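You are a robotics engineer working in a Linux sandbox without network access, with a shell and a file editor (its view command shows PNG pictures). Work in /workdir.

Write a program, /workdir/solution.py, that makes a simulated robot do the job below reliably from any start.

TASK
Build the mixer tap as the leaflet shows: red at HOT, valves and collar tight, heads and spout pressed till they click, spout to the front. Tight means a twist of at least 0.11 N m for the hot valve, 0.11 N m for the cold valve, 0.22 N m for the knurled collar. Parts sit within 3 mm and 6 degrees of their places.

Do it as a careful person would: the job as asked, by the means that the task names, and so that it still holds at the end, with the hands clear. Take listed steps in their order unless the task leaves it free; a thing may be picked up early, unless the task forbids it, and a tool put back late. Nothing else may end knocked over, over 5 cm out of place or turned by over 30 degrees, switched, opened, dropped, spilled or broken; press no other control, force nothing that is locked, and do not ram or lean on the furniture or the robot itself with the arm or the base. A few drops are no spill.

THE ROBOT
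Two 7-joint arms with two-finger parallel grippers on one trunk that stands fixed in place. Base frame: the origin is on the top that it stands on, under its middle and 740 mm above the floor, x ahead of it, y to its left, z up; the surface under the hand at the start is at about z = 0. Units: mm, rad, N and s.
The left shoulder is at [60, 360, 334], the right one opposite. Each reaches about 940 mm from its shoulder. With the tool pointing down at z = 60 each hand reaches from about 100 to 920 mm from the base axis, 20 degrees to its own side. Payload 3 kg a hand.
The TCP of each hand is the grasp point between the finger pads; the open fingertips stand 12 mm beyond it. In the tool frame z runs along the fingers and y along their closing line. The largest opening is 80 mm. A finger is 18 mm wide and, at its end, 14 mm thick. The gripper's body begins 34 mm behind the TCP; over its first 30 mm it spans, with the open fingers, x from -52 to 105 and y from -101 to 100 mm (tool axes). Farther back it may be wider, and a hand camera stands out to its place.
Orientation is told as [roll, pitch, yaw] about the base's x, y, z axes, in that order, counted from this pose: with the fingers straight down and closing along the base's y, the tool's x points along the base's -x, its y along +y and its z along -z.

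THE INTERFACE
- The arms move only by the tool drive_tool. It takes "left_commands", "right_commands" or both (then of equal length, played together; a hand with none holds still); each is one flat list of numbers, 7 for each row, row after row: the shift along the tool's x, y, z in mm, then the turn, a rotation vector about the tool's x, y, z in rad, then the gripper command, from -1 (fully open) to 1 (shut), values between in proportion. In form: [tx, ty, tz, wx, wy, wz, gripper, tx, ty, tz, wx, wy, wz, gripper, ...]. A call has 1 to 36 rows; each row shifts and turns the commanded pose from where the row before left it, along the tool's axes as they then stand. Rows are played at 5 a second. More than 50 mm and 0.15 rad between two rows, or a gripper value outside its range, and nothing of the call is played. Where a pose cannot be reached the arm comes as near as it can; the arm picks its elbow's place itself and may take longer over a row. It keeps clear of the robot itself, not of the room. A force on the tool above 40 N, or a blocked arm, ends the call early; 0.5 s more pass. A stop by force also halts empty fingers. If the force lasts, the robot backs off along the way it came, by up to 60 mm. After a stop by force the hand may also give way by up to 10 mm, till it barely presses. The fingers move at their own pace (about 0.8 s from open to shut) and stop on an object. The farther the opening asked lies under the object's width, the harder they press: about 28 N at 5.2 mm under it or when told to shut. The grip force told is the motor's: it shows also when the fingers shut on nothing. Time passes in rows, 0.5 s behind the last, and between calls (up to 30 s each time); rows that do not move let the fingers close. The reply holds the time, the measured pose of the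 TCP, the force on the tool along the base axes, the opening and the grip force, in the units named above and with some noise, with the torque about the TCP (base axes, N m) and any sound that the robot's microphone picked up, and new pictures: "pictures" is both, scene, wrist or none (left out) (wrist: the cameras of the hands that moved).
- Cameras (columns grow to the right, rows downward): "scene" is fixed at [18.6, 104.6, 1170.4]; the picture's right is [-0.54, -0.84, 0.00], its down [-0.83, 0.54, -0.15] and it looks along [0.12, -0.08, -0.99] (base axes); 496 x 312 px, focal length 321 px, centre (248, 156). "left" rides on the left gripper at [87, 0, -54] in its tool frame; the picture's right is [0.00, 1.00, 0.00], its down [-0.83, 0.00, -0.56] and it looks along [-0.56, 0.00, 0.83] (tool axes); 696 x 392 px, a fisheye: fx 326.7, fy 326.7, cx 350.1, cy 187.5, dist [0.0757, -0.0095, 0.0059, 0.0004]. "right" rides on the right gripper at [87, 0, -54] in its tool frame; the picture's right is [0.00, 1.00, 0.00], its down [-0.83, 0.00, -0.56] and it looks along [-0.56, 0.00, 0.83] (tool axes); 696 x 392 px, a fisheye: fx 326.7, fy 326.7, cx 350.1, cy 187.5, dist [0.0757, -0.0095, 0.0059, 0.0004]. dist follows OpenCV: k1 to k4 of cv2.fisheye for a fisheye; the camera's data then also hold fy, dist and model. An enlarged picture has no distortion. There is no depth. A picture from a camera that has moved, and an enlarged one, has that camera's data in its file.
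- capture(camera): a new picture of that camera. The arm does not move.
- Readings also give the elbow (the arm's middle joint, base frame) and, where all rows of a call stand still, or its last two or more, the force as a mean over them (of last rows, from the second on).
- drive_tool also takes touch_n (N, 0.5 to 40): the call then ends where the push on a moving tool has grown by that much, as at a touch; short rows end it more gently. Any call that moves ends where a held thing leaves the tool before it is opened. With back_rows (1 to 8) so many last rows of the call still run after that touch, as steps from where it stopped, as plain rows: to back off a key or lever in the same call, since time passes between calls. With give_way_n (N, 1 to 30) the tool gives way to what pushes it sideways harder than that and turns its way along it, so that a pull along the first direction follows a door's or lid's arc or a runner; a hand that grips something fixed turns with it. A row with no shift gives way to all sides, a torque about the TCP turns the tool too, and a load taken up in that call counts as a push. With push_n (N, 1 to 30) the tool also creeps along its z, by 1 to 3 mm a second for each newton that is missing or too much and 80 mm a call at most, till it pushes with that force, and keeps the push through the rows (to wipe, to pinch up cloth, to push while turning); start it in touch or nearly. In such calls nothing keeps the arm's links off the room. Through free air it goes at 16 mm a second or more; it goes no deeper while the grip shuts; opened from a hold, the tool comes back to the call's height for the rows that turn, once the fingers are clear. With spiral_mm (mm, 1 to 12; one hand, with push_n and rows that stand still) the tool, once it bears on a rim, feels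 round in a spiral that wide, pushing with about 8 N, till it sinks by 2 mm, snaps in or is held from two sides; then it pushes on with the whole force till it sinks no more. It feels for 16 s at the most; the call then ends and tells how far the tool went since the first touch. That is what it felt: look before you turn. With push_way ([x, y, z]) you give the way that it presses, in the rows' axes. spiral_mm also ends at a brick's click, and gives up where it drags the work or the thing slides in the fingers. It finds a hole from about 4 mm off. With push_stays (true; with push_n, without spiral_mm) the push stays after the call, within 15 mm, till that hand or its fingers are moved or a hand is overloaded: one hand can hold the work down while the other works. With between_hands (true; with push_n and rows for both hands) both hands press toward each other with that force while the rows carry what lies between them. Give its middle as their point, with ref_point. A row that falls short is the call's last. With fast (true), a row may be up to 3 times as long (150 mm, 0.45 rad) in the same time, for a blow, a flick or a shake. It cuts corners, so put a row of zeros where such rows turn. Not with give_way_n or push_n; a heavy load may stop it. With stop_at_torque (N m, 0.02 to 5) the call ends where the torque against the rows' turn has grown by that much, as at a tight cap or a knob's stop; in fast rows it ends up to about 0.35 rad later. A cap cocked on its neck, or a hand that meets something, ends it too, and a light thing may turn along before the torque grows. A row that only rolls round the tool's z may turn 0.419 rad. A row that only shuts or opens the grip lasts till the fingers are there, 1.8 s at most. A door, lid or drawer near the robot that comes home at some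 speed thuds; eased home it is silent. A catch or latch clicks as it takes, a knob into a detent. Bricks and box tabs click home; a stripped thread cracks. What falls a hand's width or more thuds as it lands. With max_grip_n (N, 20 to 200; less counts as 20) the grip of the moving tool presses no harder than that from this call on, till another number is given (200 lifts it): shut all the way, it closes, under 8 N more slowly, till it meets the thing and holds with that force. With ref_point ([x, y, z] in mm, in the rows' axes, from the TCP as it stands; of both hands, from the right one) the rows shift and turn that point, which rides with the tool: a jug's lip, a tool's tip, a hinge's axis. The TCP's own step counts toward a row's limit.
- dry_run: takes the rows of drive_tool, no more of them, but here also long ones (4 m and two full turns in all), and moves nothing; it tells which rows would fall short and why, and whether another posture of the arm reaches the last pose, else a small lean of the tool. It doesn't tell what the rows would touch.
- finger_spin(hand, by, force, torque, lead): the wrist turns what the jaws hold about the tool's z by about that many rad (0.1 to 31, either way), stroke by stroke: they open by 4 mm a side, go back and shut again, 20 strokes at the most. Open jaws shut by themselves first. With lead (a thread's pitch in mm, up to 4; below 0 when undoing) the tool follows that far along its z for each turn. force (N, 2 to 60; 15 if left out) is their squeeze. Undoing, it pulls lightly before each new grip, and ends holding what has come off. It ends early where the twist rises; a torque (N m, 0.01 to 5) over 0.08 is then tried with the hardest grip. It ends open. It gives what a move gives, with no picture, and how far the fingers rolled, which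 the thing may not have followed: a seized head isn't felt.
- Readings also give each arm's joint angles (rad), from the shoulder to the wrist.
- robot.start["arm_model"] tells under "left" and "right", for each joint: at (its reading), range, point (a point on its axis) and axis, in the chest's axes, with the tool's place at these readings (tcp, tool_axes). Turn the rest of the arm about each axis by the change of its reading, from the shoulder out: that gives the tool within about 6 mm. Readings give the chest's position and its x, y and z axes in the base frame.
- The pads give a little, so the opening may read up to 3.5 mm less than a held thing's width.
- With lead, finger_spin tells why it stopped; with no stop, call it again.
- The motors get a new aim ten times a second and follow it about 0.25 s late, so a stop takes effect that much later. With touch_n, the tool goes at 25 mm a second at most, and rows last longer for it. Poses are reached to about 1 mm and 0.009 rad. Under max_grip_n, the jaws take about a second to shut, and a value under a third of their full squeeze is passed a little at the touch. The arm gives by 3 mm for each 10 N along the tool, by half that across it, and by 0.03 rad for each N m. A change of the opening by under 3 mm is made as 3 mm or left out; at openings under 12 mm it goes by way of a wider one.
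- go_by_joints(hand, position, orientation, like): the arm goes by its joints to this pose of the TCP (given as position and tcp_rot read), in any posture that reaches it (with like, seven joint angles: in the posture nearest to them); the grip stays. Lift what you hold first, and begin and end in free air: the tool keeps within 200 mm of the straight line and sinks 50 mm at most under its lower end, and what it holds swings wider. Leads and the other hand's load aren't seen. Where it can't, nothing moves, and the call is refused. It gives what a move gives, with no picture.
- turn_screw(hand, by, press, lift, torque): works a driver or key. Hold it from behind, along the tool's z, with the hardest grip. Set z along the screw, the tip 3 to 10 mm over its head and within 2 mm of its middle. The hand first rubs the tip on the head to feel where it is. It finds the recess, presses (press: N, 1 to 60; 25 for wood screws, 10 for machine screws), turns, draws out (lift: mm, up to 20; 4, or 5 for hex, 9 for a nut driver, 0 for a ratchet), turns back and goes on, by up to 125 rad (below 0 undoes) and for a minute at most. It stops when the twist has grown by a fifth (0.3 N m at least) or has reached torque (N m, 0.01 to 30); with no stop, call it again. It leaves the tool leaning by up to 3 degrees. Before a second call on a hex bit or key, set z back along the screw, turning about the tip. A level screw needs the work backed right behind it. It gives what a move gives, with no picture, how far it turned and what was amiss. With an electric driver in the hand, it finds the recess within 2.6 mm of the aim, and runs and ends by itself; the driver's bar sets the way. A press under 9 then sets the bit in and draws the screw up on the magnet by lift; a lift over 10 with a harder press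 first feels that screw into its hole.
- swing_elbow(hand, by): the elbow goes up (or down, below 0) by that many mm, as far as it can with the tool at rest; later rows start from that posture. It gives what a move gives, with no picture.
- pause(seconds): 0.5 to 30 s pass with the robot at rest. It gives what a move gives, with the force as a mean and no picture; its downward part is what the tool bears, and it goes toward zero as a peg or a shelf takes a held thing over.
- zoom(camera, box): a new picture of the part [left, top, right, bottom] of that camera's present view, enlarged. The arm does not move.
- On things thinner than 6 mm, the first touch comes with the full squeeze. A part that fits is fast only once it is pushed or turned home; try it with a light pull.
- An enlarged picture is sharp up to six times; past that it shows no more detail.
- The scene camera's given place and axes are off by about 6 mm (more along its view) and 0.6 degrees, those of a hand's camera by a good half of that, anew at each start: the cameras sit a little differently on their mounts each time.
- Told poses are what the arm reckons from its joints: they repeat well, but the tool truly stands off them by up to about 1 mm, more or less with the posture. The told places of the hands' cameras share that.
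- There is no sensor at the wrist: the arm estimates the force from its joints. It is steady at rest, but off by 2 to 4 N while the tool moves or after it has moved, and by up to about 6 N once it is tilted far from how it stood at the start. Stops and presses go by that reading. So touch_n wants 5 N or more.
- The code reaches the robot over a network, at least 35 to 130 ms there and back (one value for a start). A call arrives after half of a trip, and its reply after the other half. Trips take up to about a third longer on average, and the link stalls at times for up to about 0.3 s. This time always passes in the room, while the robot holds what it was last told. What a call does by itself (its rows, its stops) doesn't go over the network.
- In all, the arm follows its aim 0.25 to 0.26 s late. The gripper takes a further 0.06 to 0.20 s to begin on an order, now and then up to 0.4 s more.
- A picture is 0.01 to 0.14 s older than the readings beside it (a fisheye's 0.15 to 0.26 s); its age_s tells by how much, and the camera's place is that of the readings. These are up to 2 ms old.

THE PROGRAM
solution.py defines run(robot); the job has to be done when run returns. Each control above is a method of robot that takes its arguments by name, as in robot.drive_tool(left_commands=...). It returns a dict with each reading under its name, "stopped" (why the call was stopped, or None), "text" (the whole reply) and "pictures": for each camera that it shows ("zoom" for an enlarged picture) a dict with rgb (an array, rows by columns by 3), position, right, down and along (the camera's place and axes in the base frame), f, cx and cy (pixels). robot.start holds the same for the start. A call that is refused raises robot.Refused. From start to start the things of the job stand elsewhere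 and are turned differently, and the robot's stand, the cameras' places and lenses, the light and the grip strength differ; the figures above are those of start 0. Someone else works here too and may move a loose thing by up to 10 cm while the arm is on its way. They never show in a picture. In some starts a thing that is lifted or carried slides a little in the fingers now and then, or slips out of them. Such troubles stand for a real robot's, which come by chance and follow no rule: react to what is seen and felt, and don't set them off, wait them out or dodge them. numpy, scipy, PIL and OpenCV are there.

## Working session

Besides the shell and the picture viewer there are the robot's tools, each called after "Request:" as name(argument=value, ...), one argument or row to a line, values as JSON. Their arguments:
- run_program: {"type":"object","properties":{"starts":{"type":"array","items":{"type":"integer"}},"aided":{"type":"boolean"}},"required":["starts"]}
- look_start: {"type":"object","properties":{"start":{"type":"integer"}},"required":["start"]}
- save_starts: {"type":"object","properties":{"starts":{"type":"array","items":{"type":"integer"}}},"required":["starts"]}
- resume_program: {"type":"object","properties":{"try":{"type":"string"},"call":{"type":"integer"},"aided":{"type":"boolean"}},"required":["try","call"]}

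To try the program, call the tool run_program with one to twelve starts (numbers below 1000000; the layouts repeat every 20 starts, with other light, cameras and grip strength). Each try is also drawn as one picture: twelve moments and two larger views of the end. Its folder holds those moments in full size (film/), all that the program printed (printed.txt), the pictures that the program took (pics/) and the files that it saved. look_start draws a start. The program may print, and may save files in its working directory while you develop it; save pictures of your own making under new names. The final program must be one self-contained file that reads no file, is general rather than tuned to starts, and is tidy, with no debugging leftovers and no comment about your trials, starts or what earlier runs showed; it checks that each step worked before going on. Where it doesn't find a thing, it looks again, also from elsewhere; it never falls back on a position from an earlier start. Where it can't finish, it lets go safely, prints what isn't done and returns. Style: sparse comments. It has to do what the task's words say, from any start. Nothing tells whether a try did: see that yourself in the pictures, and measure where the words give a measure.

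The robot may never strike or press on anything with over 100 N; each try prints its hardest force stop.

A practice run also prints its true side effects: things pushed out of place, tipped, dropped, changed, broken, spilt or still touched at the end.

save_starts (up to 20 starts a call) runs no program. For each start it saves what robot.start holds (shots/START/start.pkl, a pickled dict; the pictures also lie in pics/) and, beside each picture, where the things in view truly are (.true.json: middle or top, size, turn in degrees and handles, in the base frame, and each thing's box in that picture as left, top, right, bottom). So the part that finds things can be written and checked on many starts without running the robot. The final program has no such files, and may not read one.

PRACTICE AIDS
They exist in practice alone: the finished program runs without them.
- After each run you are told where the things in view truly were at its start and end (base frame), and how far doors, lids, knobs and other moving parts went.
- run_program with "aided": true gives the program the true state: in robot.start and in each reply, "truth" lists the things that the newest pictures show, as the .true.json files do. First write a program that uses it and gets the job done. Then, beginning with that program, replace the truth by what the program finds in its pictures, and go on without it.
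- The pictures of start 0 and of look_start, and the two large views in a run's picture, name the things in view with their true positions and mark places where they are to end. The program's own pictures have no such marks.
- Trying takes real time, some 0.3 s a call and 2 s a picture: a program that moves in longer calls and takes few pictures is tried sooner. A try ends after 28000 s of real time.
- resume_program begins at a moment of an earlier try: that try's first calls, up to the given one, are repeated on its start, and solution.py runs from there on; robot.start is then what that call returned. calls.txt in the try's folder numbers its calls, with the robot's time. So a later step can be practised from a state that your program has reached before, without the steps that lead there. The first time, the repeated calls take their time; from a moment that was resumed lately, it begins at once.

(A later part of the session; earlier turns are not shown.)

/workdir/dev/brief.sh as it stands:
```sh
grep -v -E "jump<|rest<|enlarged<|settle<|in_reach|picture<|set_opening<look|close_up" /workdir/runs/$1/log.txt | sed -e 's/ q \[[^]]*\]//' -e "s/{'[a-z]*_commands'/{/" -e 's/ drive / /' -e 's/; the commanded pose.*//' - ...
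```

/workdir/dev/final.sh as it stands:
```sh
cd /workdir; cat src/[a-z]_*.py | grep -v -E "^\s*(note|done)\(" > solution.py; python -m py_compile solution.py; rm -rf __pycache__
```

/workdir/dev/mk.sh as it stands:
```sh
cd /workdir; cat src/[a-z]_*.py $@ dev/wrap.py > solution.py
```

```bash
cd /workdir; sh dev/brief.sh 064_start118 | head -70
```

```text
   # ===== spout -0.21
3 set_opening<come_over<_slid_over r  1307.7 [391.8, -359.7, 738.7] [-0.105, -0.098, 0.808] F [-2.2, 0.8, -1.2] Tz -0.17 w 43.8
   # look spout 0.86 [ 379.63 -450.22    3.  ] [ 0.13 -4.29  0.  ] [-1.   -0.   -0.03] [-0.03  0.    1.  ]
   # look spout 0.88 [ 379.58 -450.24    3.  ] [-0.04 -0.02  0.  ] [-1.   -0.   -0.03] [-0.03  0.    1.  ]
10 line<reach<descend r  1317.8 [422.0, -344.8, 213.5] [-0.042, 0.688, 1.021] F [-2.3, 0.3, -1.2] Tz -0.23 w 43.8
12 line<descend<take r {: 24, 'touch_n': 10} 1323.2 [376.5, -441.5, 166.7] [-0.035, 0.684, 1.026] F [-1.8, 0.4, 1.3] Tz -0.06 w 43.8
14 set_opening<take<fetch r  1325.2 [378.5, -442.5, 166.4] [-0.058, 0.683, 1.014] F [1.7, -0.8, 1.2] Tz -0.15 w 22.4
15 line<ease_out<lift r  1326.0 [380.2, -442.6, 167.2] [-0.058, 0.682, 1.012] F [0.3, -1.1, 0.9] Tz -0.09 w 22.4
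16 line<ease_out<lift r {: 20, 'touch_n': 18, 'give_way_n': 2} 1330.6 [386.5, -445.1, 205.2] [-0.059, 0.67, 0.979] F [-3.4, 1.8, -3.2] Tz -0.21 w 21.7
17 line<reach<lift r {: 6, 'touch_n': 20} 1332.3 [387.1, -444.8, 226.3] [-0.058, 0.67, 0.979] F [-2.4, 1.9, -4.4] Tz -0.19 w 21.7
18 line<withdraw<take r  1335.7 [422.3, -346.5, 226.8] [-0.059, 0.67, 0.979] F [-1.2, -0.9, -2.7] Tz -0.26 w 21.7
   # hold 0.62 [-30.88  -2.7  -12.93] [  3.68 -13.44   0.12] TRUE off [-0.6 -0.7 16.5] tilt 3 vs 3
   # aside 0.77 [-6.53 13.2  17.81] [-2.16 -0.99 -5.38]
   # updated TRUE off [ 1.  -1.4 -1.8] tilt 3 vs 3
   # hold 0.7 [ 0.25  0.73 -0.36] [-0.12 -0.06 -0.15] TRUE off [ 0.4 -1.9 -2.1] tilt 0 vs 0
   # aside 0.78 [-0.46  0.18 -0.48] [-0.09 -0.42 -0.07]
   # updated TRUE off [-0.2 -1.1 -2.7] tilt 1 vs 1
44 line<reach<descend r  1420.7 [278.7, -190.3, 331.0] [-0.131, 0.716, 0.92] F [-2.6, -0.2, -2.4] Tz -0.1 w 21.3
46 line<descend<lower r {: 9, 'touch_n': 10} 1423.1 [278.6, -191.1, 287.4] [-0.113, 0.721, 0.93] F [-2.9, 0.8, 0.5] Tz -0.03 w 21.3
48 line<lower<insert r {: 23, 'touch_n': 6} 1429.2 [279.0, -191.2, 245.7] [-0.124, 0.716, 0.923] F [-2.4, 1.1, -1.0] Tz -0.09 w 21.3 stop 23 (right hand):  changed by as much as was asked
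   # short [-0.   -0.38  1.12]
   # hold 0.67 [ 0.11  0.59 -0.42] [-0.   0.1 -0.1] TRUE off [ 0.2 -1.5 -2.2] tilt 0 vs 0
   # aside 0.79 [-0.34  0.19 -0.4 ] [ 0.03  0.01 -0.15]
   # updated TRUE off [ 0.4 -1.4 -1.8] tilt 0 vs 0
   # off seat 0.29
   # front [-1. -0.  0.]
61 set_opening<let_go<check_front r  1474.3 [279.0, -191.2, 245.6] [-0.124, 0.717, 0.923] F [-2.5, 1.3, -0.5] Tz -0.07 w 37.4
62 line<withdraw<let_go r  1476.5 [303.6, -140.0, 267.3] [-0.124, 0.717, 0.923] F [-1.7, 1.0, 0.3] Tz -0.2 w 37.4
   # SETBACK the spout needs a new grip
   # ===== spout -0.12
63 set_opening<come_over<_slid_over r  1477.7 [303.6, -140.1, 267.3] [-0.124, 0.717, 0.923] F [-1.7, 1.1, 0.3] Tz -0.2 w 43.4
   # look spout 0.5 [ 275.1  -199.77   82.19] [-0.28  0.25  0.  ] [-1.   -0.   -0.03] [-0.03 -0.    1.  ]
67 line<reach<descend r  1480.9 [324.6, -104.9, 273.7] [-0.03, 0.676, 1.039] F [-2.9, 1.4, 1.2] Tz -0.15 w 43.4
69 line<descend<take r {: 24, 'touch_n': 10} 1486.3 [269.2, -200.6, 228.9] [-0.03, 0.675, 1.03] F [-0.6, 1.1, 2.2] Tz -0.08 w 43.4
74 set_opening<take<fetch r  1490.6 [269.8, -200.2, 227.4] [-0.035, 0.684, 1.028] F [-3.4, -1.1, 1.8] Tz -0.1 w 22.0
75 line<ease_out<lift r  1491.4 [271.0, -200.2, 227.5] [-0.028, 0.688, 1.035] F [-4.4, -0.6, 1.7] Tz -0.15 w 22.0
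76 line<ease_out<lift r {: 20, 'touch_n': 18, 'give_way_n': 2} 1495.9 [268.1, -200.4, 267.3] [-0.045, 0.675, 1.021] F [-3.5, 1.4, -3.6] Tz -0.01 w 22.0
77 line<reach<lift r {: 6, 'touch_n': 20} 1497.7 [268.0, -199.4, 288.0] [-0.045, 0.675, 1.021] F [-2.3, 1.6, -3.4] Tz -0.21 w 22.0
78 line<withdraw<take r  1501.0 [323.4, -105.5, 287.6] [-0.045, 0.675, 1.021] F [-1.5, 1.0, -2.4] Tz -0.03 w 22.0
   # hold 0.79 [ 0.29 -0.92 -0.3 ] [0.42 0.25 0.3 ] TRUE off [ 0.4 -1.6 -2.6] tilt 3 vs 3
   # updated TRUE off [ 0.6 -1.7 -2.3] tilt 3 vs 3
   # hold 0.71 [ 0.24  0.21 -0.01] [-0.24  0.05 -0.12] TRUE off [ 0.2 -2.1 -2.5] tilt 0 vs 0
   # updated TRUE off [-0.1 -1.8 -2.2] tilt 0 vs 0
85 line<reach<descend r  1518.0 [274.6, -200.4, 311.8] [0.009, 0.703, 1.057] F [-3.4, 0.2, -2.0] Tz -0.06 w 22.0
87 line<descend<lower r {: 9, 'touch_n': 10} 1520.4 [274.1, -200.5, 269.8] [0.0, 0.691, 1.051] F [-3.1, 1.2, -1.8] Tz 0.08 w 22.0
92 line<lower<insert r {: 23, 'touch_n': 6} 1528.6 [274.9, -200.7, 227.2] [0.009, 0.7, 1.057] F [-2.1, 1.0, 0.7] Tz -0.15 w 22.0 stop 23 (right hand):  changed by as much as was asked
   # short [ 0.15 -0.32  1.48]
   # hold 0.75 [-0.11  0.16  0.45] [-0.02  0.1  -0.05] TRUE off [ 0.  -1.4 -1.8] tilt 0 vs 0
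   # updated TRUE off [ 0.2 -1.5 -2. ] tilt 0 vs 0
   # off seat 0.52
   # front [-1.  0.  0.]
95 push_down<insert<_resumed_build r {: 10, 'push_n': 30, , 'give_way_n': 3} 1537.6 [274.5, -200.9, 226.1] [0.003, 0.7, 1.056] F [-3.8, -0.4, 29.0] Tz -0.06 w 22.0 heard: snap
96 set_opening<let_go<insert r  1539.2 [274.5, -200.9, 226.0] [0.003, 0.702, 1.054] F [-2.2, 1.6, 1.1] Tz -0.11 w 38.1
97 line<withdraw<let_go r  1541.3 [299.3, -155.1, 239.5] [0.005, 0.71, 1.056] F [-2.5, 0.4, -1.1] Tz -0.07 w 38.1
   # DONE spout [ 274.85 -200.72   80.97] ([216.0, -200.0, 195.0], -90.0, 0, [82.0, 308.0])
   # cpu 93.47
```

```bash
cd /workdir; sh dev/final.sh; cp solution.py data/final_v3_untested.py; sh dev/mk.sh
```

```text
(no output)
```

Request:
run_program(
  starts=[128,129,130,131,132,133,134,135,136,137,138,139],
  aided=true,
)

```text
start 128: the program ran to its end; ended at 1544 s after 918 calls; force stops 0; side effects: none; picture: runs/065_start128/film.png
truly, at the start (base frame, mm): valve shroud middle [206.0, 161.0, 22.0], turned 167.0 degrees; valve shroud middle [60.0, -102.0, 22.0], turned 144.0 degrees; spout bush middle [415.0, -68.0, 13.0], turned -124.0 degrees; hot valve middle [315.0, 118.0, 33.0], turned -90.0 degrees; hot tap head middle [358.0, -572.0, 16.0], turned -51.0 degrees; cold valve middle [306.0, -29.0, 11.0], turned 94.0 degrees; cold tap head middle [267.0, -551.0, 16.0], turned -105.0 degrees; knurled collar middle [185.0, -334.0, 10.0], turned -56.0 degrees; swan neck spout middle [317.0, -450.0, 115.0], turned -90.0 degrees; leaflet middle [609.0, -102.0, 133.0], turned -78.0 degrees
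truly, at the end (base frame, mm): valve shroud middle [275.0, -110.0, 104.0], turned -27.0 degrees; valve shroud middle [275.0, -289.0, 104.0], turned -96.0 degrees; spout bush middle [275.0, -200.0, 103.0], turned -139.0 degrees; hot valve middle [275.0, -110.0, 113.0], turned -96.0 degrees; hot tap head middle [275.0, -110.0, 143.0], turned 22.0 degrees; cold valve middle [275.0, -290.0, 113.0], turned -78.0 degrees; cold tap head middle [275.0, -290.0, 143.0], turned -45.0 degrees; knurled collar middle [275.0, -200.0, 109.0], turned -113.0 degrees; swan neck spout middle [216.0, -200.0, 195.0], turned -90.0 degrees
The hot valve is tight at 0.67 N m.
Trying again: the cold valve has moved.
The cold valve is tight at 0.88 N m.
Trying again: the hot head is not where it was.
The collar is tight at 0.80 N m.

start 129: the program ran to its end; ended at 1237 s after 757 calls; force stops 0; side effects: none; picture: runs/065_start129/film.png
truly, at the start (base frame, mm): valve shroud middle [419.0, 509.0, 22.0], turned 150.0 degrees; valve shroud middle [188.0, 248.0, 22.0], turned 68.0 degrees; spout bush middle [230.0, 473.0, 13.0], turned -71.0 degrees; hot valve middle [432.0, 604.0, 11.0], turned 81.0 degrees; hot tap head middle [454.0, -111.0, 16.0], turned 149.0 degrees; cold valve middle [315.0, 463.0, 33.0], turned -90.0 degrees; cold tap head middle [182.0, -153.0, 16.0], turned -88.0 degrees; knurled collar middle [114.0, 73.0, 10.0], turned -117.0 degrees; swan neck spout middle [317.0, -50.0, 115.0], turned -90.0 degrees; leaflet middle [559.0, 233.0, 133.0], turned -91.0 degrees
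truly, at the end (base frame, mm): valve shroud middle [275.0, 109.0, 104.0], turned 91.0 degrees; valve shroud middle [275.0, 290.0, 104.0], turned -23.0 degrees; spout bush middle [276.0, 200.0, 102.0], turned -162.0 degrees; hot valve middle [275.0, 290.0, 113.0], turned -92.0 degrees; hot tap head middle [275.0, 290.0, 143.0], turned -166.0 degrees; cold valve middle [275.0, 110.0, 113.0], turned -159.0 degrees; cold tap head middle [275.0, 110.0, 143.0], turned -132.0 degrees; knurled collar middle [275.0, 200.0, 109.0], turned 16.0 degrees; swan neck spout middle [216.0, 200.0, 195.0], turned -90.0 degrees
The cold valve is tight at 0.61 N m.
The hot valve is tight at 0.61 N m.
Trying again: the cold shroud is not where it was.
The collar is tight at 0.77 N m.

start 130: the program ran to its end; ended at 1349 s after 821 calls; force stops 0; side effects: none; picture: runs/065_start130/film.png
truly, at the start (base frame, mm): valve shroud middle [220.0, 111.0, 22.0], turned 141.0 degrees; valve shroud middle [135.0, 174.0, 22.0], turned 104.0 degrees; spout bush middle [190.0, 245.0, 13.0], turned 91.0 degrees; hot valve middle [315.0, 218.0, 33.0], turned -90.0 degrees; hot tap head middle [395.0, -475.0, 16.0], turned -170.0 degrees; cold valve middle [300.0, 100.0, 11.0], turned 53.0 degrees; cold tap head middle [279.0, -442.0, 16.0], turned -69.0 degrees; knurled collar middle [85.0, -204.0, 10.0], turned -58.0 degrees; swan neck spout middle [317.0, -350.0, 115.0], turned -90.0 degrees; leaflet middle [565.0, -156.0, 133.0], turned -76.0 degrees
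truly, at the end (base frame, mm): valve shroud middle [275.0, -9.0, 104.0], turned 126.0 degrees; valve shroud middle [275.0, -189.0, 104.0], turned -121.0 degrees; spout bush middle [275.0, -100.0, 102.0], turned 172.0 degrees; hot valve middle [275.0, -10.0, 113.0], turned -126.0 degrees; hot tap head middle [275.0, -10.0, 143.0], turned 175.0 degrees; cold valve middle [275.0, -190.0, 113.0], turned -31.0 degrees; cold tap head middle [275.0, -190.0, 143.0], turned 36.0 degrees; knurled collar middle [275.0, -100.0, 109.0], turned -18.0 degrees; swan neck spout middle [216.0, -100.0, 195.0], turned -90.0 degrees
The hot valve is tight at 0.49 N m.
The cold valve is tight at 0.43 N m.
Trying again: the cold shroud is not where it was.
The collar is tight at 0.78 N m.

start 131: the program ran to its end; ended at 1467 s after 879 calls; force stops 1, the hardest at 123 N; side effects: none; picture: runs/065_start131/film.png
truly, at the start (base frame, mm): valve shroud middle [392.0, 424.0, 22.0], turned -35.0 degrees; valve shroud middle [188.0, 137.0, 22.0], turned 74.0 degrees; spout bush middle [375.0, 196.0, 13.0], turned -87.0 degrees; hot valve middle [311.0, 382.0, 11.0], turned -110.0 degrees; hot tap head middle [310.0, -334.0, 16.0], turned -98.0 degrees; cold valve middle [315.0, 263.0, 33.0], turned -90.0 degrees; cold tap head middle [222.0, -330.0, 16.0], turned -120.0 degrees; knurled collar middle [174.0, -141.0, 10.0], turned -93.0 degrees; swan neck spout middle [317.0, -250.0, 115.0], turned -90.0 degrees; leaflet middle [589.0, 77.0, 133.0], turned -105.0 degrees
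truly, at the end (base frame, mm): valve shroud middle [276.0, -90.0, 104.0], turned -144.0 degrees; valve shroud middle [275.0, 90.0, 104.0], turned -93.0 degrees; spout bush middle [275.0, 0.0, 102.0], turned -137.0 degrees; hot valve middle [275.0, 90.0, 113.0], turned 31.0 degrees; hot tap head middle [275.0, 90.0, 143.0], turned -113.0 degrees; cold valve middle [275.0, -90.0, 113.0], turned 134.0 degrees; cold tap head middle [275.0, -90.0, 143.0], turned 37.0 degrees; knurled collar middle [275.0, 0.0, 109.0], turned 55.0 degrees; swan neck spout middle [216.0, 0.0, 195.0], turned -90.0 degrees
The cold valve is tight at 0.46 N m.
The hot valve is tight at 0.41 N m.
Trying again: the cold shroud slipped out of the fingers.
The collar is tight at 0.47 N m.

start 132: the program ran to its end; ended at 1268 s after 733 calls; force stops 0; side effects: none; picture: runs/065_start132/film.png
truly, at the start (base frame, mm): valve shroud middle [430.0, 220.0, 22.0], turned -117.0 degrees; valve shroud middle [364.0, 133.0, 22.0], turned 157.0 degrees; spout bush middle [104.0, 209.0, 13.0], turned -149.0 degrees; hot valve middle [315.0, 418.0, 33.0], turned -90.0 degrees; hot tap head middle [324.0, -260.0, 16.0], turned -81.0 degrees; cold valve middle [315.0, 363.0, 33.0], turned -90.0 degrees; cold tap head middle [188.0, -241.0, 16.0], turned -117.0 degrees; knurled collar middle [101.0, -9.0, 10.0], turned -122.0 degrees; swan neck spout middle [317.0, -150.0, 115.0], turned -90.0 degrees; leaflet middle [614.0, 35.0, 133.0], turned -102.0 degrees
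truly, at the end (base frame, mm): valve shroud middle [275.0, 11.0, 104.0], turned -131.0 degrees; valve shroud middle [274.0, 191.0, 104.0], turned 142.0 degrees; spout bush middle [275.0, 100.0, 103.0], turned 141.0 degrees; hot valve middle [275.0, 190.0, 113.0], turned -105.0 degrees; hot tap head middle [275.0, 190.0, 143.0], turned -95.0 degrees; cold valve middle [275.0, 10.0, 113.0], turned -105.0 degrees; cold tap head middle [275.0, 10.0, 143.0], turned -147.0 degrees; knurled collar middle [275.0, 100.0, 109.0], turned 160.0 degrees; swan neck spout middle [216.0, 100.0, 195.0], turned -90.0 degrees
The hot valve is tight at 0.38 N m.
The cold valve is tight at 0.43 N m.
Trying again: no free way for the right arm.
Trying again: the hot head is not where it was.
The collar is tight at 0.64 N m.

start 133: the program ran to its end; ended at 1187 s after 701 calls; force stops 0; side effects: none; picture: runs/065_start133/film.png
truly, at the start (base frame, mm): valve shroud middle [245.0, 552.0, 22.0], turned -76.0 degrees; valve shroud middle [87.0, 543.0, 22.0], turned 107.0 degrees; spout bush middle [363.0, 349.0, 13.0], turned 179.0 degrees; hot valve middle [315.0, 518.0, 33.0], turned -90.0 degrees; hot tap head middle [299.0, -127.0, 16.0], turned -62.0 degrees; cold valve middle [307.0, 397.0, 11.0], turned 156.0 degrees; cold tap head middle [143.0, -13.0, 16.0], turned 12.0 degrees; knurled collar middle [172.0, 59.0, 10.0], turned -106.0 degrees; swan neck spout middle [317.0, -50.0, 115.0], turned -90.0 degrees; leaflet middle [573.0, 358.0, 133.0], turned -93.0 degrees
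truly, at the end (base frame, mm): valve shroud middle [275.0, 291.0, 104.0], turned -134.0 degrees; valve shroud middle [274.0, 111.0, 104.0], turned -13.0 degrees; spout bush middle [275.0, 200.0, 103.0], turned 146.0 degrees; hot valve middle [275.0, 290.0, 113.0], turned -104.0 degrees; hot tap head middle [275.0, 290.0, 143.0], turned 13.0 degrees; cold valve middle [275.0, 110.0, 113.0], turned -105.0 degrees; cold tap head middle [275.0, 110.0, 143.0], turned -33.0 degrees; knurled collar middle [275.0, 200.0, 109.0], turned -140.0 degrees; swan neck spout middle [216.0, 200.0, 195.0], turned -90.0 degrees
The hot valve is tight at 0.69 N m.
The cold valve is tight at 0.64 N m.
The collar is tight at 0.87 N m.

start 134: the program ran to its end; ended at 9334 s after 4825 calls; force stops 0; side effects: none; picture: runs/065_start134/film.png
truly, at the start (base frame, mm): valve shroud middle [401.0, 421.0, 22.0], turned 81.0 degrees; valve shroud middle [197.0, 425.0, 22.0], turned -98.0 degrees; spout bush middle [236.0, 546.0, 13.0], turned -168.0 degrees; hot valve middle [315.0, 518.0, 33.0], turned -90.0 degrees; hot tap head middle [304.0, -143.0, 16.0], turned -105.0 degrees; cold valve middle [395.0, 359.0, 11.0], turned -113.0 degrees; cold tap head middle [149.0, -135.0, 16.0], turned -72.0 degrees; knurled collar middle [187.0, 96.0, 10.0], turned -81.0 degrees; swan neck spout middle [317.0, -50.0, 115.0], turned -90.0 degrees; leaflet middle [546.0, 373.0, 133.0], turned -91.0 degrees
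truly, at the end (base frame, mm): valve shroud middle [401.0, 421.0, 22.0], turned 81.0 degrees; valve shroud middle [770.0, -19.0, 20.0], turned 167.0 degrees; spout bush middle [236.0, 546.0, 13.0], turned -168.0 degrees; hot valve middle [275.0, 290.0, 113.0], turned -75.0 degrees; hot tap head middle [304.0, -143.0, 16.0], turned -105.0 degrees; cold valve middle [275.0, 110.0, 113.0], turned -29.0 degrees; cold tap head middle [149.0, -135.0, 16.0], turned -72.0 degrees; knurled collar middle [187.0, 96.0, 10.0], turned -81.0 degrees; swan neck spout middle [317.0, -50.0, 115.0], turned -90.0 degrees
The hot valve is tight at 0.55 N m.
Trying again: the cold valve is not where it was.
The cold valve is tight at 0.69 N m.
Trying again: the hot shroud slipped out of the fingers.
Trying again: the hot shroud is not where it was.
Trying again: the hot shroud has moved.
Trying again: the hot shroud has moved.
Trying again: the hot shroud has moved.
Trying again: the hot shroud is not where it was.
Trying again: the hot shroud is not where it was.
Trying again: the hot shroud is not where it was.
Trying again: the hot shroud has moved.
Trying again: the hot shroud has moved.
Trying again: the hot shroud is not where it was.
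Trying again: the hot shroud is not where it was.
Trying again: the hot shroud is not where it was.
Trying again: no free way for the right arm.
Trying again: no free way for the left arm.
Trying again: no free way for the right arm.
Trying again: no free way for the left arm.
Stopped: the hot shroud is not where it was. Not fitted: hot shroud, cold shroud, hot head, cold head, bush, collar, spout.

start 135: the program ran to its end; ended at 1276 s after 748 calls; force stops 0; side effects: none; picture: runs/065_start135/film.png
truly, at the start (base frame, mm): valve shroud middle [427.0, 92.0, 22.0], turned -115.0 degrees; valve shroud middle [411.0, 399.0, 22.0], turned -109.0 degrees; spout bush middle [100.0, 218.0, 13.0], turned 76.0 degrees; hot valve middle [315.0, 418.0, 33.0], turned -90.0 degrees; hot tap head middle [356.0, -255.0, 16.0], turned -62.0 degrees; cold valve middle [333.0, 289.0, 11.0], turned 23.0 degrees; cold tap head middle [182.0, -235.0, 16.0], turned -80.0 degrees; knurled collar middle [108.0, -24.0, 10.0], turned -123.0 degrees; swan neck spout middle [317.0, -150.0, 115.0], turned -90.0 degrees; leaflet middle [622.0, 111.0, 133.0], turned -87.0 degrees; thread tape reel middle [740.0, -410.0, 8.0], turned -90.0 degrees
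truly, at the end (base frame, mm): valve shroud middle [276.0, 190.0, 104.0], turned -130.0 degrees; valve shroud middle [275.0, 10.0, 104.0], turned -139.0 degrees; spout bush middle [275.0, 100.0, 102.0], turned -2.0 degrees; hot valve middle [275.0, 190.0, 113.0], turned -105.0 degrees; hot tap head middle [275.0, 190.0, 143.0], turned -92.0 degrees; cold valve middle [275.0, 10.0, 113.0], turned -106.0 degrees; cold tap head middle [275.0, 10.0, 143.0], turned -111.0 degrees; knurled collar middle [275.0, 100.0, 109.0], turned -22.0 degrees; swan neck spout middle [216.0, 100.0, 195.0], turned -90.0 degrees
The hot valve is tight at 0.69 N m.
The cold valve is tight at 0.70 N m.
The collar is tight at 0.79 N m.

start 136: the program ran to its end; ended at 1801 s after 1045 calls; force stops 0; side effects: none; picture: runs/065_start136/film.png
truly, at the start (base frame, mm): valve shroud middle [80.0, 134.0, 22.0], turned -34.0 degrees; valve shroud middle [464.0, 243.0, 22.0], turned 94.0 degrees; spout bush middle [370.0, 232.0, 13.0], turned -101.0 degrees; hot valve middle [413.0, 551.0, 11.0], turned 21.0 degrees; hot tap head middle [358.0, -241.0, 16.0], turned -118.0 degrees; cold valve middle [315.0, 363.0, 33.0], turned -90.0 degrees; cold tap head middle [105.0, -190.0, 16.0], turned -130.0 degrees; knurled collar middle [114.0, -97.0, 10.0], turned -105.0 degrees; swan neck spout middle [317.0, -150.0, 115.0], turned -90.0 degrees; leaflet middle [605.0, 54.0, 133.0], turned -91.0 degrees
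truly, at the end (base frame, mm): valve shroud middle [274.0, 190.0, 104.0], turned -55.0 degrees; valve shroud middle [274.0, 10.0, 104.0], turned 59.0 degrees; spout bush middle [275.0, 100.0, 102.0], turned -153.0 degrees; hot tap head middle [275.0, 190.0, 143.0], turned 170.0 degrees; cold valve middle [275.0, 10.0, 113.0], turned -115.0 degrees; cold tap head middle [275.0, 10.0, 143.0], turned -142.0 degrees; knurled collar middle [275.0, 100.0, 109.0], turned 40.0 degrees; swan neck spout middle [216.0, 100.0, 195.0], turned -90.0 degrees
The cold valve is tight at 0.40 N m.
Trying again: the hot valve slipped out of the fingers.
The hot valve is tight at 0.47 N m.
Trying again: the cold shroud slipped out of the fingers.
Trying again: no free way for the right arm.
Trying again: no free way for the right arm.
Trying again: the hot head slipped out of the fingers.
Trying again: the cold head slipped out of the fingers.
Trying again: the cold head slipped out of the fingers.
Trying again: the cold head slipped out of the fingers.
Trying again: the cold head has moved.
The collar is tight at 0.57 N m.

start 137: the program ran to its end; ended at 1205 s after 732 calls; force stops 0; side effects: none; picture: runs/065_start137/film.png
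truly, at the start (base frame, mm): valve shroud middle [321.0, -5.0, 22.0], turned -171.0 degrees; valve shroud middle [320.0, 128.0, 22.0], turned 175.0 degrees; spout bush middle [8.0, 195.0, 13.0], turned 42.0 degrees; hot valve middle [265.0, 368.0, 33.0], turned -90.0 degrees; hot tap head middle [267.0, -295.0, 16.0], turned -71.0 degrees; cold valve middle [265.0, 313.0, 33.0], turned -90.0 degrees; cold tap head middle [92.0, -167.0, 16.0], turned -67.0 degrees; knurled collar middle [163.0, -175.0, 10.0], turned -90.0 degrees; swan neck spout middle [267.0, -200.0, 115.0], turned -90.0 degrees; leaflet middle [534.0, -19.0, 133.0], turned -79.0 degrees; thread tape reel middle [690.0, -460.0, 8.0], turned -90.0 degrees
truly, at the end (base frame, mm): valve shroud middle [224.0, -40.0, 104.0], turned 173.0 degrees; valve shroud middle [225.0, 141.0, 104.0], turned 161.0 degrees; spout bush middle [225.0, 50.0, 103.0], turned 26.0 degrees; hot valve middle [225.0, 140.0, 113.0], turned -129.0 degrees; hot tap head middle [225.0, 140.0, 143.0], turned -86.0 degrees; cold valve middle [225.0, -40.0, 113.0], turned -165.0 degrees; cold tap head middle [225.0, -40.0, 143.0], turned -82.0 degrees; knurled collar middle [225.0, 50.0, 109.0], turned -60.0 degrees; swan neck spout middle [166.0, 49.0, 195.0], turned -89.0 degrees
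The hot valve is tight at 0.49 N m.
The cold valve is tight at 0.45 N m.
The collar is tight at 0.47 N m.

start 138: the program ran to its end; ended at 1294 s after 827 calls; force stops 0; side effects: none; picture: runs/065_start138/film.png
truly, at the start (base frame, mm): valve shroud middle [200.0, -1.0, 22.0], turned -100.0 degrees; valve shroud middle [69.0, 141.0, 22.0], turned -74.0 degrees; spout bush middle [378.0, 151.0, 13.0], turned 1.0 degrees; hot valve middle [232.0, 161.0, 11.0], turned -95.0 degrees; hot tap head middle [326.0, -527.0, 16.0], turned -71.0 degrees; cold valve middle [315.0, 63.0, 33.0], turned -90.0 degrees; cold tap head middle [249.0, -539.0, 16.0], turned -105.0 degrees; knurled collar middle [200.0, -450.0, 10.0], turned -61.0 degrees; swan neck spout middle [317.0, -450.0, 115.0], turned -90.0 degrees; leaflet middle [570.0, -207.0, 133.0], turned -104.0 degrees
truly, at the end (base frame, mm): valve shroud middle [275.0, -111.0, 104.0], turned -121.0 degrees; valve shroud middle [274.0, -290.0, 104.0], turned -44.0 degrees; spout bush middle [276.0, -200.0, 103.0], turned -29.0 degrees; hot valve middle [275.0, -110.0, 113.0], turned -30.0 degrees; hot tap head middle [275.0, -110.0, 143.0], turned 35.0 degrees; cold valve middle [275.0, -290.0, 113.0], turned 135.0 degrees; cold tap head middle [275.0, -290.0, 143.0], turned -30.0 degrees; knurled collar middle [275.0, -200.0, 109.0], turned -31.0 degrees; swan neck spout middle [216.0, -200.0, 195.0], turned -90.0 degrees
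The cold valve is tight at 0.72 N m.
The hot valve is tight at 0.81 N m.
Trying again: the cold shroud is not where it was.
The collar is tight at 0.87 N m.

start 139: the program ran to its end; ended at 1530 s after 918 calls; force stops 0; side effects: none; picture: runs/065_start139/film.png
truly, at the start (base frame, mm): valve shroud middle [185.0, 260.0, 22.0], turned 35.0 degrees; valve shroud middle [167.0, -41.0, 22.0], turned -151.0 degrees; spout bush middle [115.0, 176.0, 13.0], turned 140.0 degrees; hot valve middle [233.0, 332.0, 11.0], turned -76.0 degrees; hot tap head middle [347.0, -390.0, 16.0], turned -51.0 degrees; cold valve middle [315.0, 263.0, 33.0], turned -90.0 degrees; cold tap head middle [246.0, -321.0, 16.0], turned -58.0 degrees; knurled collar middle [208.0, -252.0, 10.0], turned -87.0 degrees; swan neck spout middle [317.0, -250.0, 115.0], turned -90.0 degrees; leaflet middle [562.0, -32.0, 133.0], turned -101.0 degrees
truly, at the end (base frame, mm): valve shroud middle [274.0, -89.0, 104.0], turned 95.0 degrees; valve shroud middle [276.0, 90.0, 104.0], turned 119.0 degrees; spout bush middle [275.0, 0.0, 103.0], turned 123.0 degrees; hot valve middle [275.0, 90.0, 113.0], turned -133.0 degrees; hot tap head middle [275.0, 90.0, 143.0], turned -141.0 degrees; cold valve middle [275.0, -90.0, 113.0], turned 123.0 degrees; cold tap head middle [275.0, -90.0, 143.0], turned 79.0 degrees; knurled collar middle [275.0, 0.0, 109.0], turned 109.0 degrees; swan neck spout middle [216.0, 0.0, 195.0], turned -90.0 degrees
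The cold valve is tight at 0.57 N m.
The hot valve is tight at 0.48 N m.
The collar is tight at 0.66 N m.
Trying again: the spout did not go home.
Trying again: the spout needs a new grip.
```

```bash
cd /workdir; cp data/final_v2.py solution.py; n=$(grep -n "at 123 N" runs/065_start131/log.txt | head -1 | cut -d: -f1); sed -n "$((n-12)),$((n+7))p" runs/065_start131/log.txt | sed -e "s/{'[a-z]*_commands'/{/" -e 's/ drive / /' -e 's/; the commanded pose.*//' | cut -c1-270
```

```text
795 roll<stroke<tighten r {: 10, 'stop_at_torque': 0.52} 1319.7 [275.2, -0.6, 120.5] [0.0, -0.002, 1.403] F [0.2, 0.8, 2.3] Tz 0.0 w 42.7 q [ 0.7   0.06  0.32  2.67 -0.04  0.42 -0.34]
796 set_opening<stroke<tighten r  1320.9 [275.2, -0.6, 120.4] [0.002, 0.0, 1.403] F [0.6, 0.7, 2.3] Tz 0.04 w 52.6 q [ 0.7   0.06  0.32  2.67 -0.04  0.42 -0.34]
797 roll<stroke<tighten r  1323.5 [275.4, -0.6, 120.6] [0.002, 0.0, 2.461] F [0.2, 0.5, 3.7] Tz -0.02 w 52.6 q [ 0.64  0.06  0.39  2.67 -0.05  0.42 -1.39]
798 set_opening<stroke<tighten r  1325.2 [275.5, -0.3, 120.7] [0.002, 0.0, 2.459] F [0.4, 0.5, 3.9] Tz 0.0 w 42.5 q [ 0.64  0.06  0.39  2.67 -0.05  0.42 -1.39]
799 roll<stroke<tighten r {: 10, 'stop_at_torque': 0.52} 1327.7 [275.2, -0.4, 120.4] [0.002, 0.0, 1.407] F [-0.2, -0.7, 2.1] Tz -0.11 w 42.5 q [ 0.68  0.06  0.34  2.67 -0.04  0.42 -0.35]
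800 set_opening<stroke<tighten r  1328.9 [275.0, -0.3, 120.6] [0.002, 0.0, 1.407] F [-0.2, -0.7, 2.2] Tz -0.1 w 52.6 q [ 0.68  0.06  0.34  2.67 -0.04  0.42 -0.35]
801 roll<stroke<tighten r  1331.5 [275.2, -0.3, 120.7] [0.003, 0.0, 2.466] F [-0.3, -0.9, 2.0] Tz 0.01 w 52.6 q [ 0.62  0.06  0.4   2.66 -0.06  0.42 -1.39]
802 set_opening<stroke<tighten r  1333.2 [275.4, -0.2, 121.0] [-0.003, -0.002, 2.465] F [-0.4, -1.4, 2.4] Tz -0.01 w 41.0 q [ 0.62  0.06  0.4   2.67 -0.05  0.41 -1.4 ]
803 roll<stroke<tighten r {: 10, 'stop_at_torque': 0.52} 1336.5 [275.0, -0.4, 120.6] [-0.003, -0.002, 1.413] F [-1.8, 1.0, 0.9] Tz 0.02 w 41.0 q [ 0.67  0.06  0.36  2.67 -0.06  0.41 -0.34]
804 set_opening<stroke<tighten r  1338.4 [275.1, -0.3, 121.0] [-0.003, -0.002, 1.413] F [-1.7, 1.0, 1.4] Tz 0.03 w 53.0 q [ 0.67  0.06  0.36  2.67 -0.06  0.42 -0.34]
805 roll<stroke<tighten r  1341.0 [275.1, -0.1, 120.6] [-0.003, -0.002, 2.457] F [1.5, 0.8, 0.5] Tz 0.03 w 53.0 q [ 0.6   0.06  0.42  2.67 -0.06  0.41 -1.38]
806 set_opening<stroke<tighten r  1342.7 [275.3, 0.1, 121.8] [-0.003, -0.002, 2.457] F [0.7, -0.8, 3.7] Tz -0.01 w 42.2 q [ 0.6   0.06  0.42  2.67 -0.06  0.42 -1.39]
807 roll<stroke<tighten r {: 10, 'stop_at_torque': 0.52} 1345.3 [275.4, -1.0, 127.7] [-0.009, -0.01, 1.508] F [0.4, -0.3, 3.7] Tz 0.09 w 38.9 q [ 0.65  0.03  0.38  2.68 -0.04  0.42 -0.45] stopped in row 10 (right hand): the force on the tool passed its limit at 123 N (t
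808 roll<stroke<tighten r  1346.1 [275.3, -0.7, 127.9] [-0.011, -0.008, 1.419] F [-0.1, 0.5, 1.9] Tz 0.38 w 39.6 q [ 0.65  0.03  0.38  2.68 -0.04  0.42 -0.35]
809 roll<stroke<tighten r  1346.9 [275.3, -0.6, 127.9] [-0.009, -0.007, 1.316] F [0.8, -1.1, 0.1] Tz 0.22 w 39.8 q [ 0.65  0.03  0.38  2.68 -0.04  0.43 -0.25]
810 roll<stroke<tighten r  1347.7 [275.3, -0.6, 127.9] [-0.007, -0.012, 1.209] F [0.2, 1.3, 1.5] Tz 0.16 w 39.6 q [ 0.65  0.03  0.37  2.68 -0.04  0.42 -0.15]
811 set_opening<stroke<tighten r  1349.2 [275.2, -0.6, 127.8] [-0.016, -0.012, 1.209] F [-0.3, 2.3, 0.6] Tz 0.0 w 52.6 q [ 0.65  0.03  0.37  2.68 -0.06  0.42 -0.13]
   # twists [0.38 0.22 0.16] False
812 roll<stroke<tighten r  1352.2 [275.6, -1.1, 127.2] [-0.016, 0.012, 2.458] F [1.4, -1.2, 0.9] Tz 0.1 w 52.6 q [ 0.61  0.04  0.42  2.68 -0.07  0.42 -1.37]
813 set_opening<stroke<tighten r  1353.9 [275.8, -0.7, 127.6] [-0.014, 0.005, 2.454] F [1.6, 0.3, -0.3] Tz 0.04 w 39.6 q [ 0.6   0.03  0.42  2.68 -0.05  0.42 -1.38]
```

```bash
cd /workdir; ls runs | tail -15; ls runs/065_start131 | head -30; grep -n "" runs/065_start131/log.txt | wc -l
```

```text
062_start118
063_start118
064_start118
065_start128
065_start129
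065_start130
065_start131
065_start132
065_start133
065_start134
065_start135
065_start136
065_start137
065_start138
065_start139
calls.txt
film
film.png
log.txt
pics
printed.txt
solution.py
state_114.pkl
state_253.pkl
state_422.pkl
state_449.pkl
state_470.pkl
state_545.pkl
state_581.pkl
state_648.pkl
state_692.pkl
state_841.pkl
views
views.pkl
879
```

```bash
cd /workdir; cat src/j_job*.py | head -420
```

```text
# ---------------------------------------------------------------- building

TRIES = 18
PITCH = 2.
STROKE = np.pi / 3
SWEEP = STROKE / 2 + 0.1
MARGIN = 2


class Builder:
    """The leaflet's steps, each checked and tried again after a setback."""

    def __init__(self, robot):
        readings = dict(robot.start)
        self.robot = robot
        self.room = Room({side: Arm(robot, side, readings) for side in OTHER})
        self.arms = list(self.room.arms.values())
        self.stages = [[Valve('hot valve', HOT, 'red'), Valve('cold valve', COLD, 'blue')],
                       [Shroud('hot shroud', HOT), Shroud('cold shroud', COLD)],
                       [Head('hot head', HOT, 'red'), Head('cold head', COLD, 'blue')],
                       [Bush('bush', MIDDLE)], [Collar('collar', MIDDLE)], [Spout('spout', MIDDLE)]]
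        self.undone = sum(self.stages, [])
        self.bench = Bench(self.room, self.undone)
        self.hands = Handler(self.room, self.bench)

    def aim(self, arm, part):
        """The seat's axis, measured anew from where the hand stands if it shows a clear rim."""
        spot = self.bench.seat(part.seat)
        if part.target is not None:
            score, found, _ = part.target.trace(arm.close_up(spot + part.entry * UP, 30), upright(), spot[:2], [1, 1], 2.5)
            note('aim', score, found, found - spot)
            if score > 0.6 and flat_distance(found, spot) < 2.5:
                return (spot + 2 * found) / 3
        return spot

    def insert(self, stance, axes):
        arm, part = stance.arm, stance.arm.load.part
        p, R = arm.load.tool_pose(self.aim(arm, part) + part.rest * UP, axes)
        depth = part.entry - part.rest
        slack = depth - 5 if part.clicks else 4
        arm.clicked = False
        self.hands.lower(stance, p, R, depth + 6, slack)
        note('short', arm.p - p)
        if isinstance(part, Spout) and arm.p[2] - p[2] < depth / 2:
            self.check_front(arm)
        for _ in range(3):
            if part.clicks and not arm.clicked and arm.p[2] - p[2] < slack + 2:
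                arm.push_down(30, give_way_n=3)
        if part.clicks and not arm.clicked and arm.p[2] - p[2] < 5:
            arm.line(arm.p - 16 * UP, arm.R, step=1, touch_n=34)
        if not (arm.clicked if part.clicks else arm.p[2] - p[2] < slack):
            raise Setback(f'the {part.name} did not go home')
        self.bench.loose.remove(part)
        self.hands.let_go(arm)

    def check_front(self, arm):
        """The spout locks as it clicks, so one that points aside or is badly held is let go in its seat to be taken anew."""
        load = arm.load
        self.hands.check_hold(arm)
        note('off seat', flat_distance(arm.p + arm.R @ load.foot, self.bench.centre))
        if flat_distance(arm.p + arm.R @ load.foot, self.bench.centre) > 7:
            raise Setback('the spout missed its seat')
        outlet = arm.R @ load.axes[:, 0] @ self.bench.axes
        note('front', outlet)
        if outlet[0] > 0 or abs(outlet[1]) > 0.045 or load.off_axis or load.part.hides_stem(load.foot, load.axes):
            self.hands.let_go(arm)
            raise Setback('the spout needs a new grip')

    def stand_over(self, part, sweep=0.):
        grips = grips_at(self.bench.seat(part.seat) + (part.home + part.grip_height + 2) * UP, ROUND, 0, part.width + 10)
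        stance = required(self.room.stance(self.arms, grips, HOVER * UP, [part.name, 'seats'], sweep), f'no room over the {part.name}')
        stance.arm.set_opening(stance.opening)
        self.room.take_up(stance)
        return stance

    def feel_height(self, stance, part):
        """The height of a fitted part's foot, from a light touch on its top."""
        arm, offset = stance.arm, part.height + FINGERTIP
        arm.set_opening(1)
        self.hands.descend(stance._replace(hover=stance.p), at_height(stance.p, arm.p[2]), stance.R)
        arm.way_out = stance.hover
        arm.line(at_height(stance.p, part.home + offset - 4), stance.R, step=2, touch_n=7)
        height = arm.p[2] - offset
        arm.withdraw()
        note('felt', part.name, height)
        return height

    @staticmethod
    def stroke(stance, part):
        """Turns the part by one stroke and, once it bears, on in short steps until the fingers begin to slip on it.

        Gives the twist that it withstood then, or 0 if it still turns.
        """
        arm, twists = stance.arm, []
        arm.roll(arm.angle_to(stance.R) - SWEEP)
        arm.set_opening(0)
        flats, middle = arm.opening, arm.p
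        bears = arm.roll(STROKE, stop_at_torque=part.twist + 0.3)['stopped']
        slips = False
        while bears and not slips and arm.angle_to(stance.R) > -SWEEP:
            flats = min(flats, arm.opening)
            arm.roll(0.1)
            twists.append(arm.twist)
            slips = arm.opening > flats + 1 or flat_distance(arm.p, middle) > 3
        arm.set_opening(stance.opening)
        note('twists', np.array(twists) - arm.twist, slips) if twists else 0
        return max(twists) - arm.twist if slips else 0.

    def tighten(self, part):
        stance = self.stand_over(part, SWEEP)
        arm, height, twist = stance.arm, self.feel_height(stance, part), 0.
        arm.set_opening(stance.opening)
        self.hands.descend(stance, stance.p + max(height + 1 - part.rest, 0) * UP, stance.R)
        while twist < MARGIN * part.twist and height > part.home - 4:
            twist = self.stroke(stance, part)
            height -= PITCH * STROKE / (2 * np.pi)
        arm.roll(arm.angle_to(stance.R))
        arm.withdraw()
        if twist < MARGIN * part.twist:
            raise Setback(f'the {part.name} does not get tight')
        self.confirm_home(stance, part)
        print(f'The {part.name} is tight at {twist:.2f} N m.')

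    def confirm_home(self, stance, part):
        height = self.feel_height(stance, part)
        self.bench.note(part, self.bench.seat(part.seat) + height * UP, np.eye(3))
        if abs(height - part.home) > 1.5:
            raise Setback(f'the {part.name} is not home')

    def fit(self, part):
        if part in self.bench.loose:
            holder = next((arm for arm in self.arms if arm.load and arm.load.part is part), None)
            if holder is None:
                self.empty_hands()
                for other in self.bench.loose:
                    if other.name not in self.room.solids and (other is part or other.foot is not None):
                        self.bench.find_again(other)
            self.insert(*self.hands.bring(holder or self.hands.fetch(part)))
        if part.twist:
            self.tighten(part)
        if isinstance(part, Bush):
            self.confirm_home(self.stand_over(part), part)
        done(self, part)
        self.undone.remove(part)

    def back_off(self):
        for arm in self.arms:
            if arm.load is None and arm.asked_opening < 5:
                arm.set_opening(min(arm.opening + 14, 80))
            arm.withdraw()

    def persist(self, step, *part):
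        for tries_left in range(TRIES - 1, -1, -1):
            try:
                self.back_off()
                if tries_left % 3 == 0:
                    self.empty_hands()
                return step(*part)
            except (Setback, self.robot.Refused) as setback:
                note('SETBACK', setback)
                if isinstance(setback, Missing):
                    self.bench.forget(setback.part)
                if not tries_left:
                    raise
                print(f'Trying again: {setback}.')

    def empty_hands(self):
        for arm in self.arms:
            if arm.load:
                self.hands.put_away(arm)

    def build(self):
        for arm in self.arms:
            arm.calibrate()
        self.persist(self.bench.survey)
        self.persist(self.bench.measure_seats)
        for stage in self.stages:
            for part in sorted(stage, key=lambda part: not part.stands):
                self.persist(self.fit, part)

    def stand_clear(self):
        self.empty_hands()
        for arm in self.arms:
            self.room.park(arm)


def run(robot):
    builder = Builder(robot)
    try:
        builder.build()
    except (Setback, Lost, robot.Refused) as setback:
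        print(f'Stopped: {setback}. Not fitted: {", ".join(part.name for part in builder.undone)}.')
    try:
        builder.persist(builder.stand_clear)
    except (Setback, robot.Refused) as setback:
        print(f'The hands are not parked: {setback}.')
```

```bash
cd /workdir; grep -n -E "^80[0-9]|^79[5-9]|^81[0-2]| 80[0-9] " runs/065_start131/calls.txt | cut -c1-260 | head -30; echo; grep -n -i "123" runs/065_start131/log.txt | cut -c1-400 | head
```

```text
795:795 1319.7 s drive_tool
796:796 1320.9 s drive_tool
797:797 1323.5 s drive_tool
798:798 1325.2 s drive_tool
799:799 1327.7 s drive_tool
800:800 1328.9 s drive_tool
801:801 1331.5 s drive_tool
802:802 1333.2 s drive_tool
803:803 1336.5 s drive_tool
804:804 1338.4 s drive_tool
805:805 1341.0 s drive_tool
806:806 1342.7 s drive_tool
807:807 1345.3 s drive_tool
808:808 1346.1 s drive_tool
809:809 1346.9 s drive_tool
810:810 1347.7 s drive_tool
811:811 1349.2 s drive_tool
812:812 1352.2 s drive_tool

82:121 jump<travel<take_up go_by r  123.3 [316.9, 261.6, 101.3] [0.0, 0.0, -3.142] F [-0.2, 0.7, 2.0] Tz -0.05 w 37.7 q [ 1.08  0.67  0.11  1.71 -0.1   0.76 -1.9 ]
83:123 close_up<view_of<look_closely zoom r 
659:675 set_opening<let_go<insert drive r  1095.3 [274.7, 0.2, 123.3] [-0.002, 0.002, 2.62] F [0.9, -0.8, 2.3] Tz -0.05 w 45.4 q [ 0.82  0.05  0.22  2.67 -0.03  0.43 -1.56]
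703:717 line<lower<insert drive l {'left_commands': 10, 'touch_n': 6} 1159.3 [275.6, -0.6, 123.8] [0.002, 0.003, -0.656] F [-0.3, 0.9, 0.1] Tz 0.25 w 42.5 q [ 0.81  0.05  0.22  2.66 -0.03  0.44  0.4 ] stopped in row 10 (left hand): the force on the tool changed by as much as was asked; the commanded pose now lies on the row's line, as far along as the tool got
742:754 set_opening<stroke<tighten drive r  1231.3 [275.9, -0.5, 120.7] [0.0, 0.0, 2.459] F [-1.6, 0.1, 2.0] Tz 0.08 w 41.0 q [ 1.01  0.06  0.02  2.67  0.    0.42 -1.43]
743:755 roll<stroke<tighten drive r {'right_commands': 10, 'stop_at_torque': 0.52} 1234.6 [275.3, -0.9, 120.3] [0.0, 0.0, 1.409] F [-0.4, 0.8, 1.5] Tz 0.07 w 41.0 q [ 1.04  0.05 -0.01  2.67  0.    0.42 -0.38]
744:756 set_opening<stroke<tighten drive r  1236.5 [275.5, -0.4, 120.7] [0.0, 0.0, 1.409] F [-0.7, -1.3, 3.0] Tz 0.08 w 53.0 q [ 1.04  0.05 -0.    2.67  0.    0.42 -0.38]
745:757 roll<stroke<tighten drive r  1239.1 [275.7, -0.5, 120.5] [0.002, 0.0, 2.456] F [0.2, -0.3, 2.9] Tz 0.09 w 53.0 q [ 0.96  0.06  0.07  2.67 -0.01  0.42 -1.42]
795:807 roll<stroke<tighten drive r {'right_commands': 10, 'stop_at_torque': 0.52} 1345.3 [275.4, -1.0, 127.7] [-0.009, -0.01, 1.508] F [0.4, -0.3, 3.7] Tz 0.09 w 38.9 q [ 0.65  0.03  0.38  2.68 -0.04  0.42 -0.45] stopped in row 10 (right hand): the force on the tool passed its limit at 123 N (the readings are from after the stop); the commanded pose is now the measured one
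```

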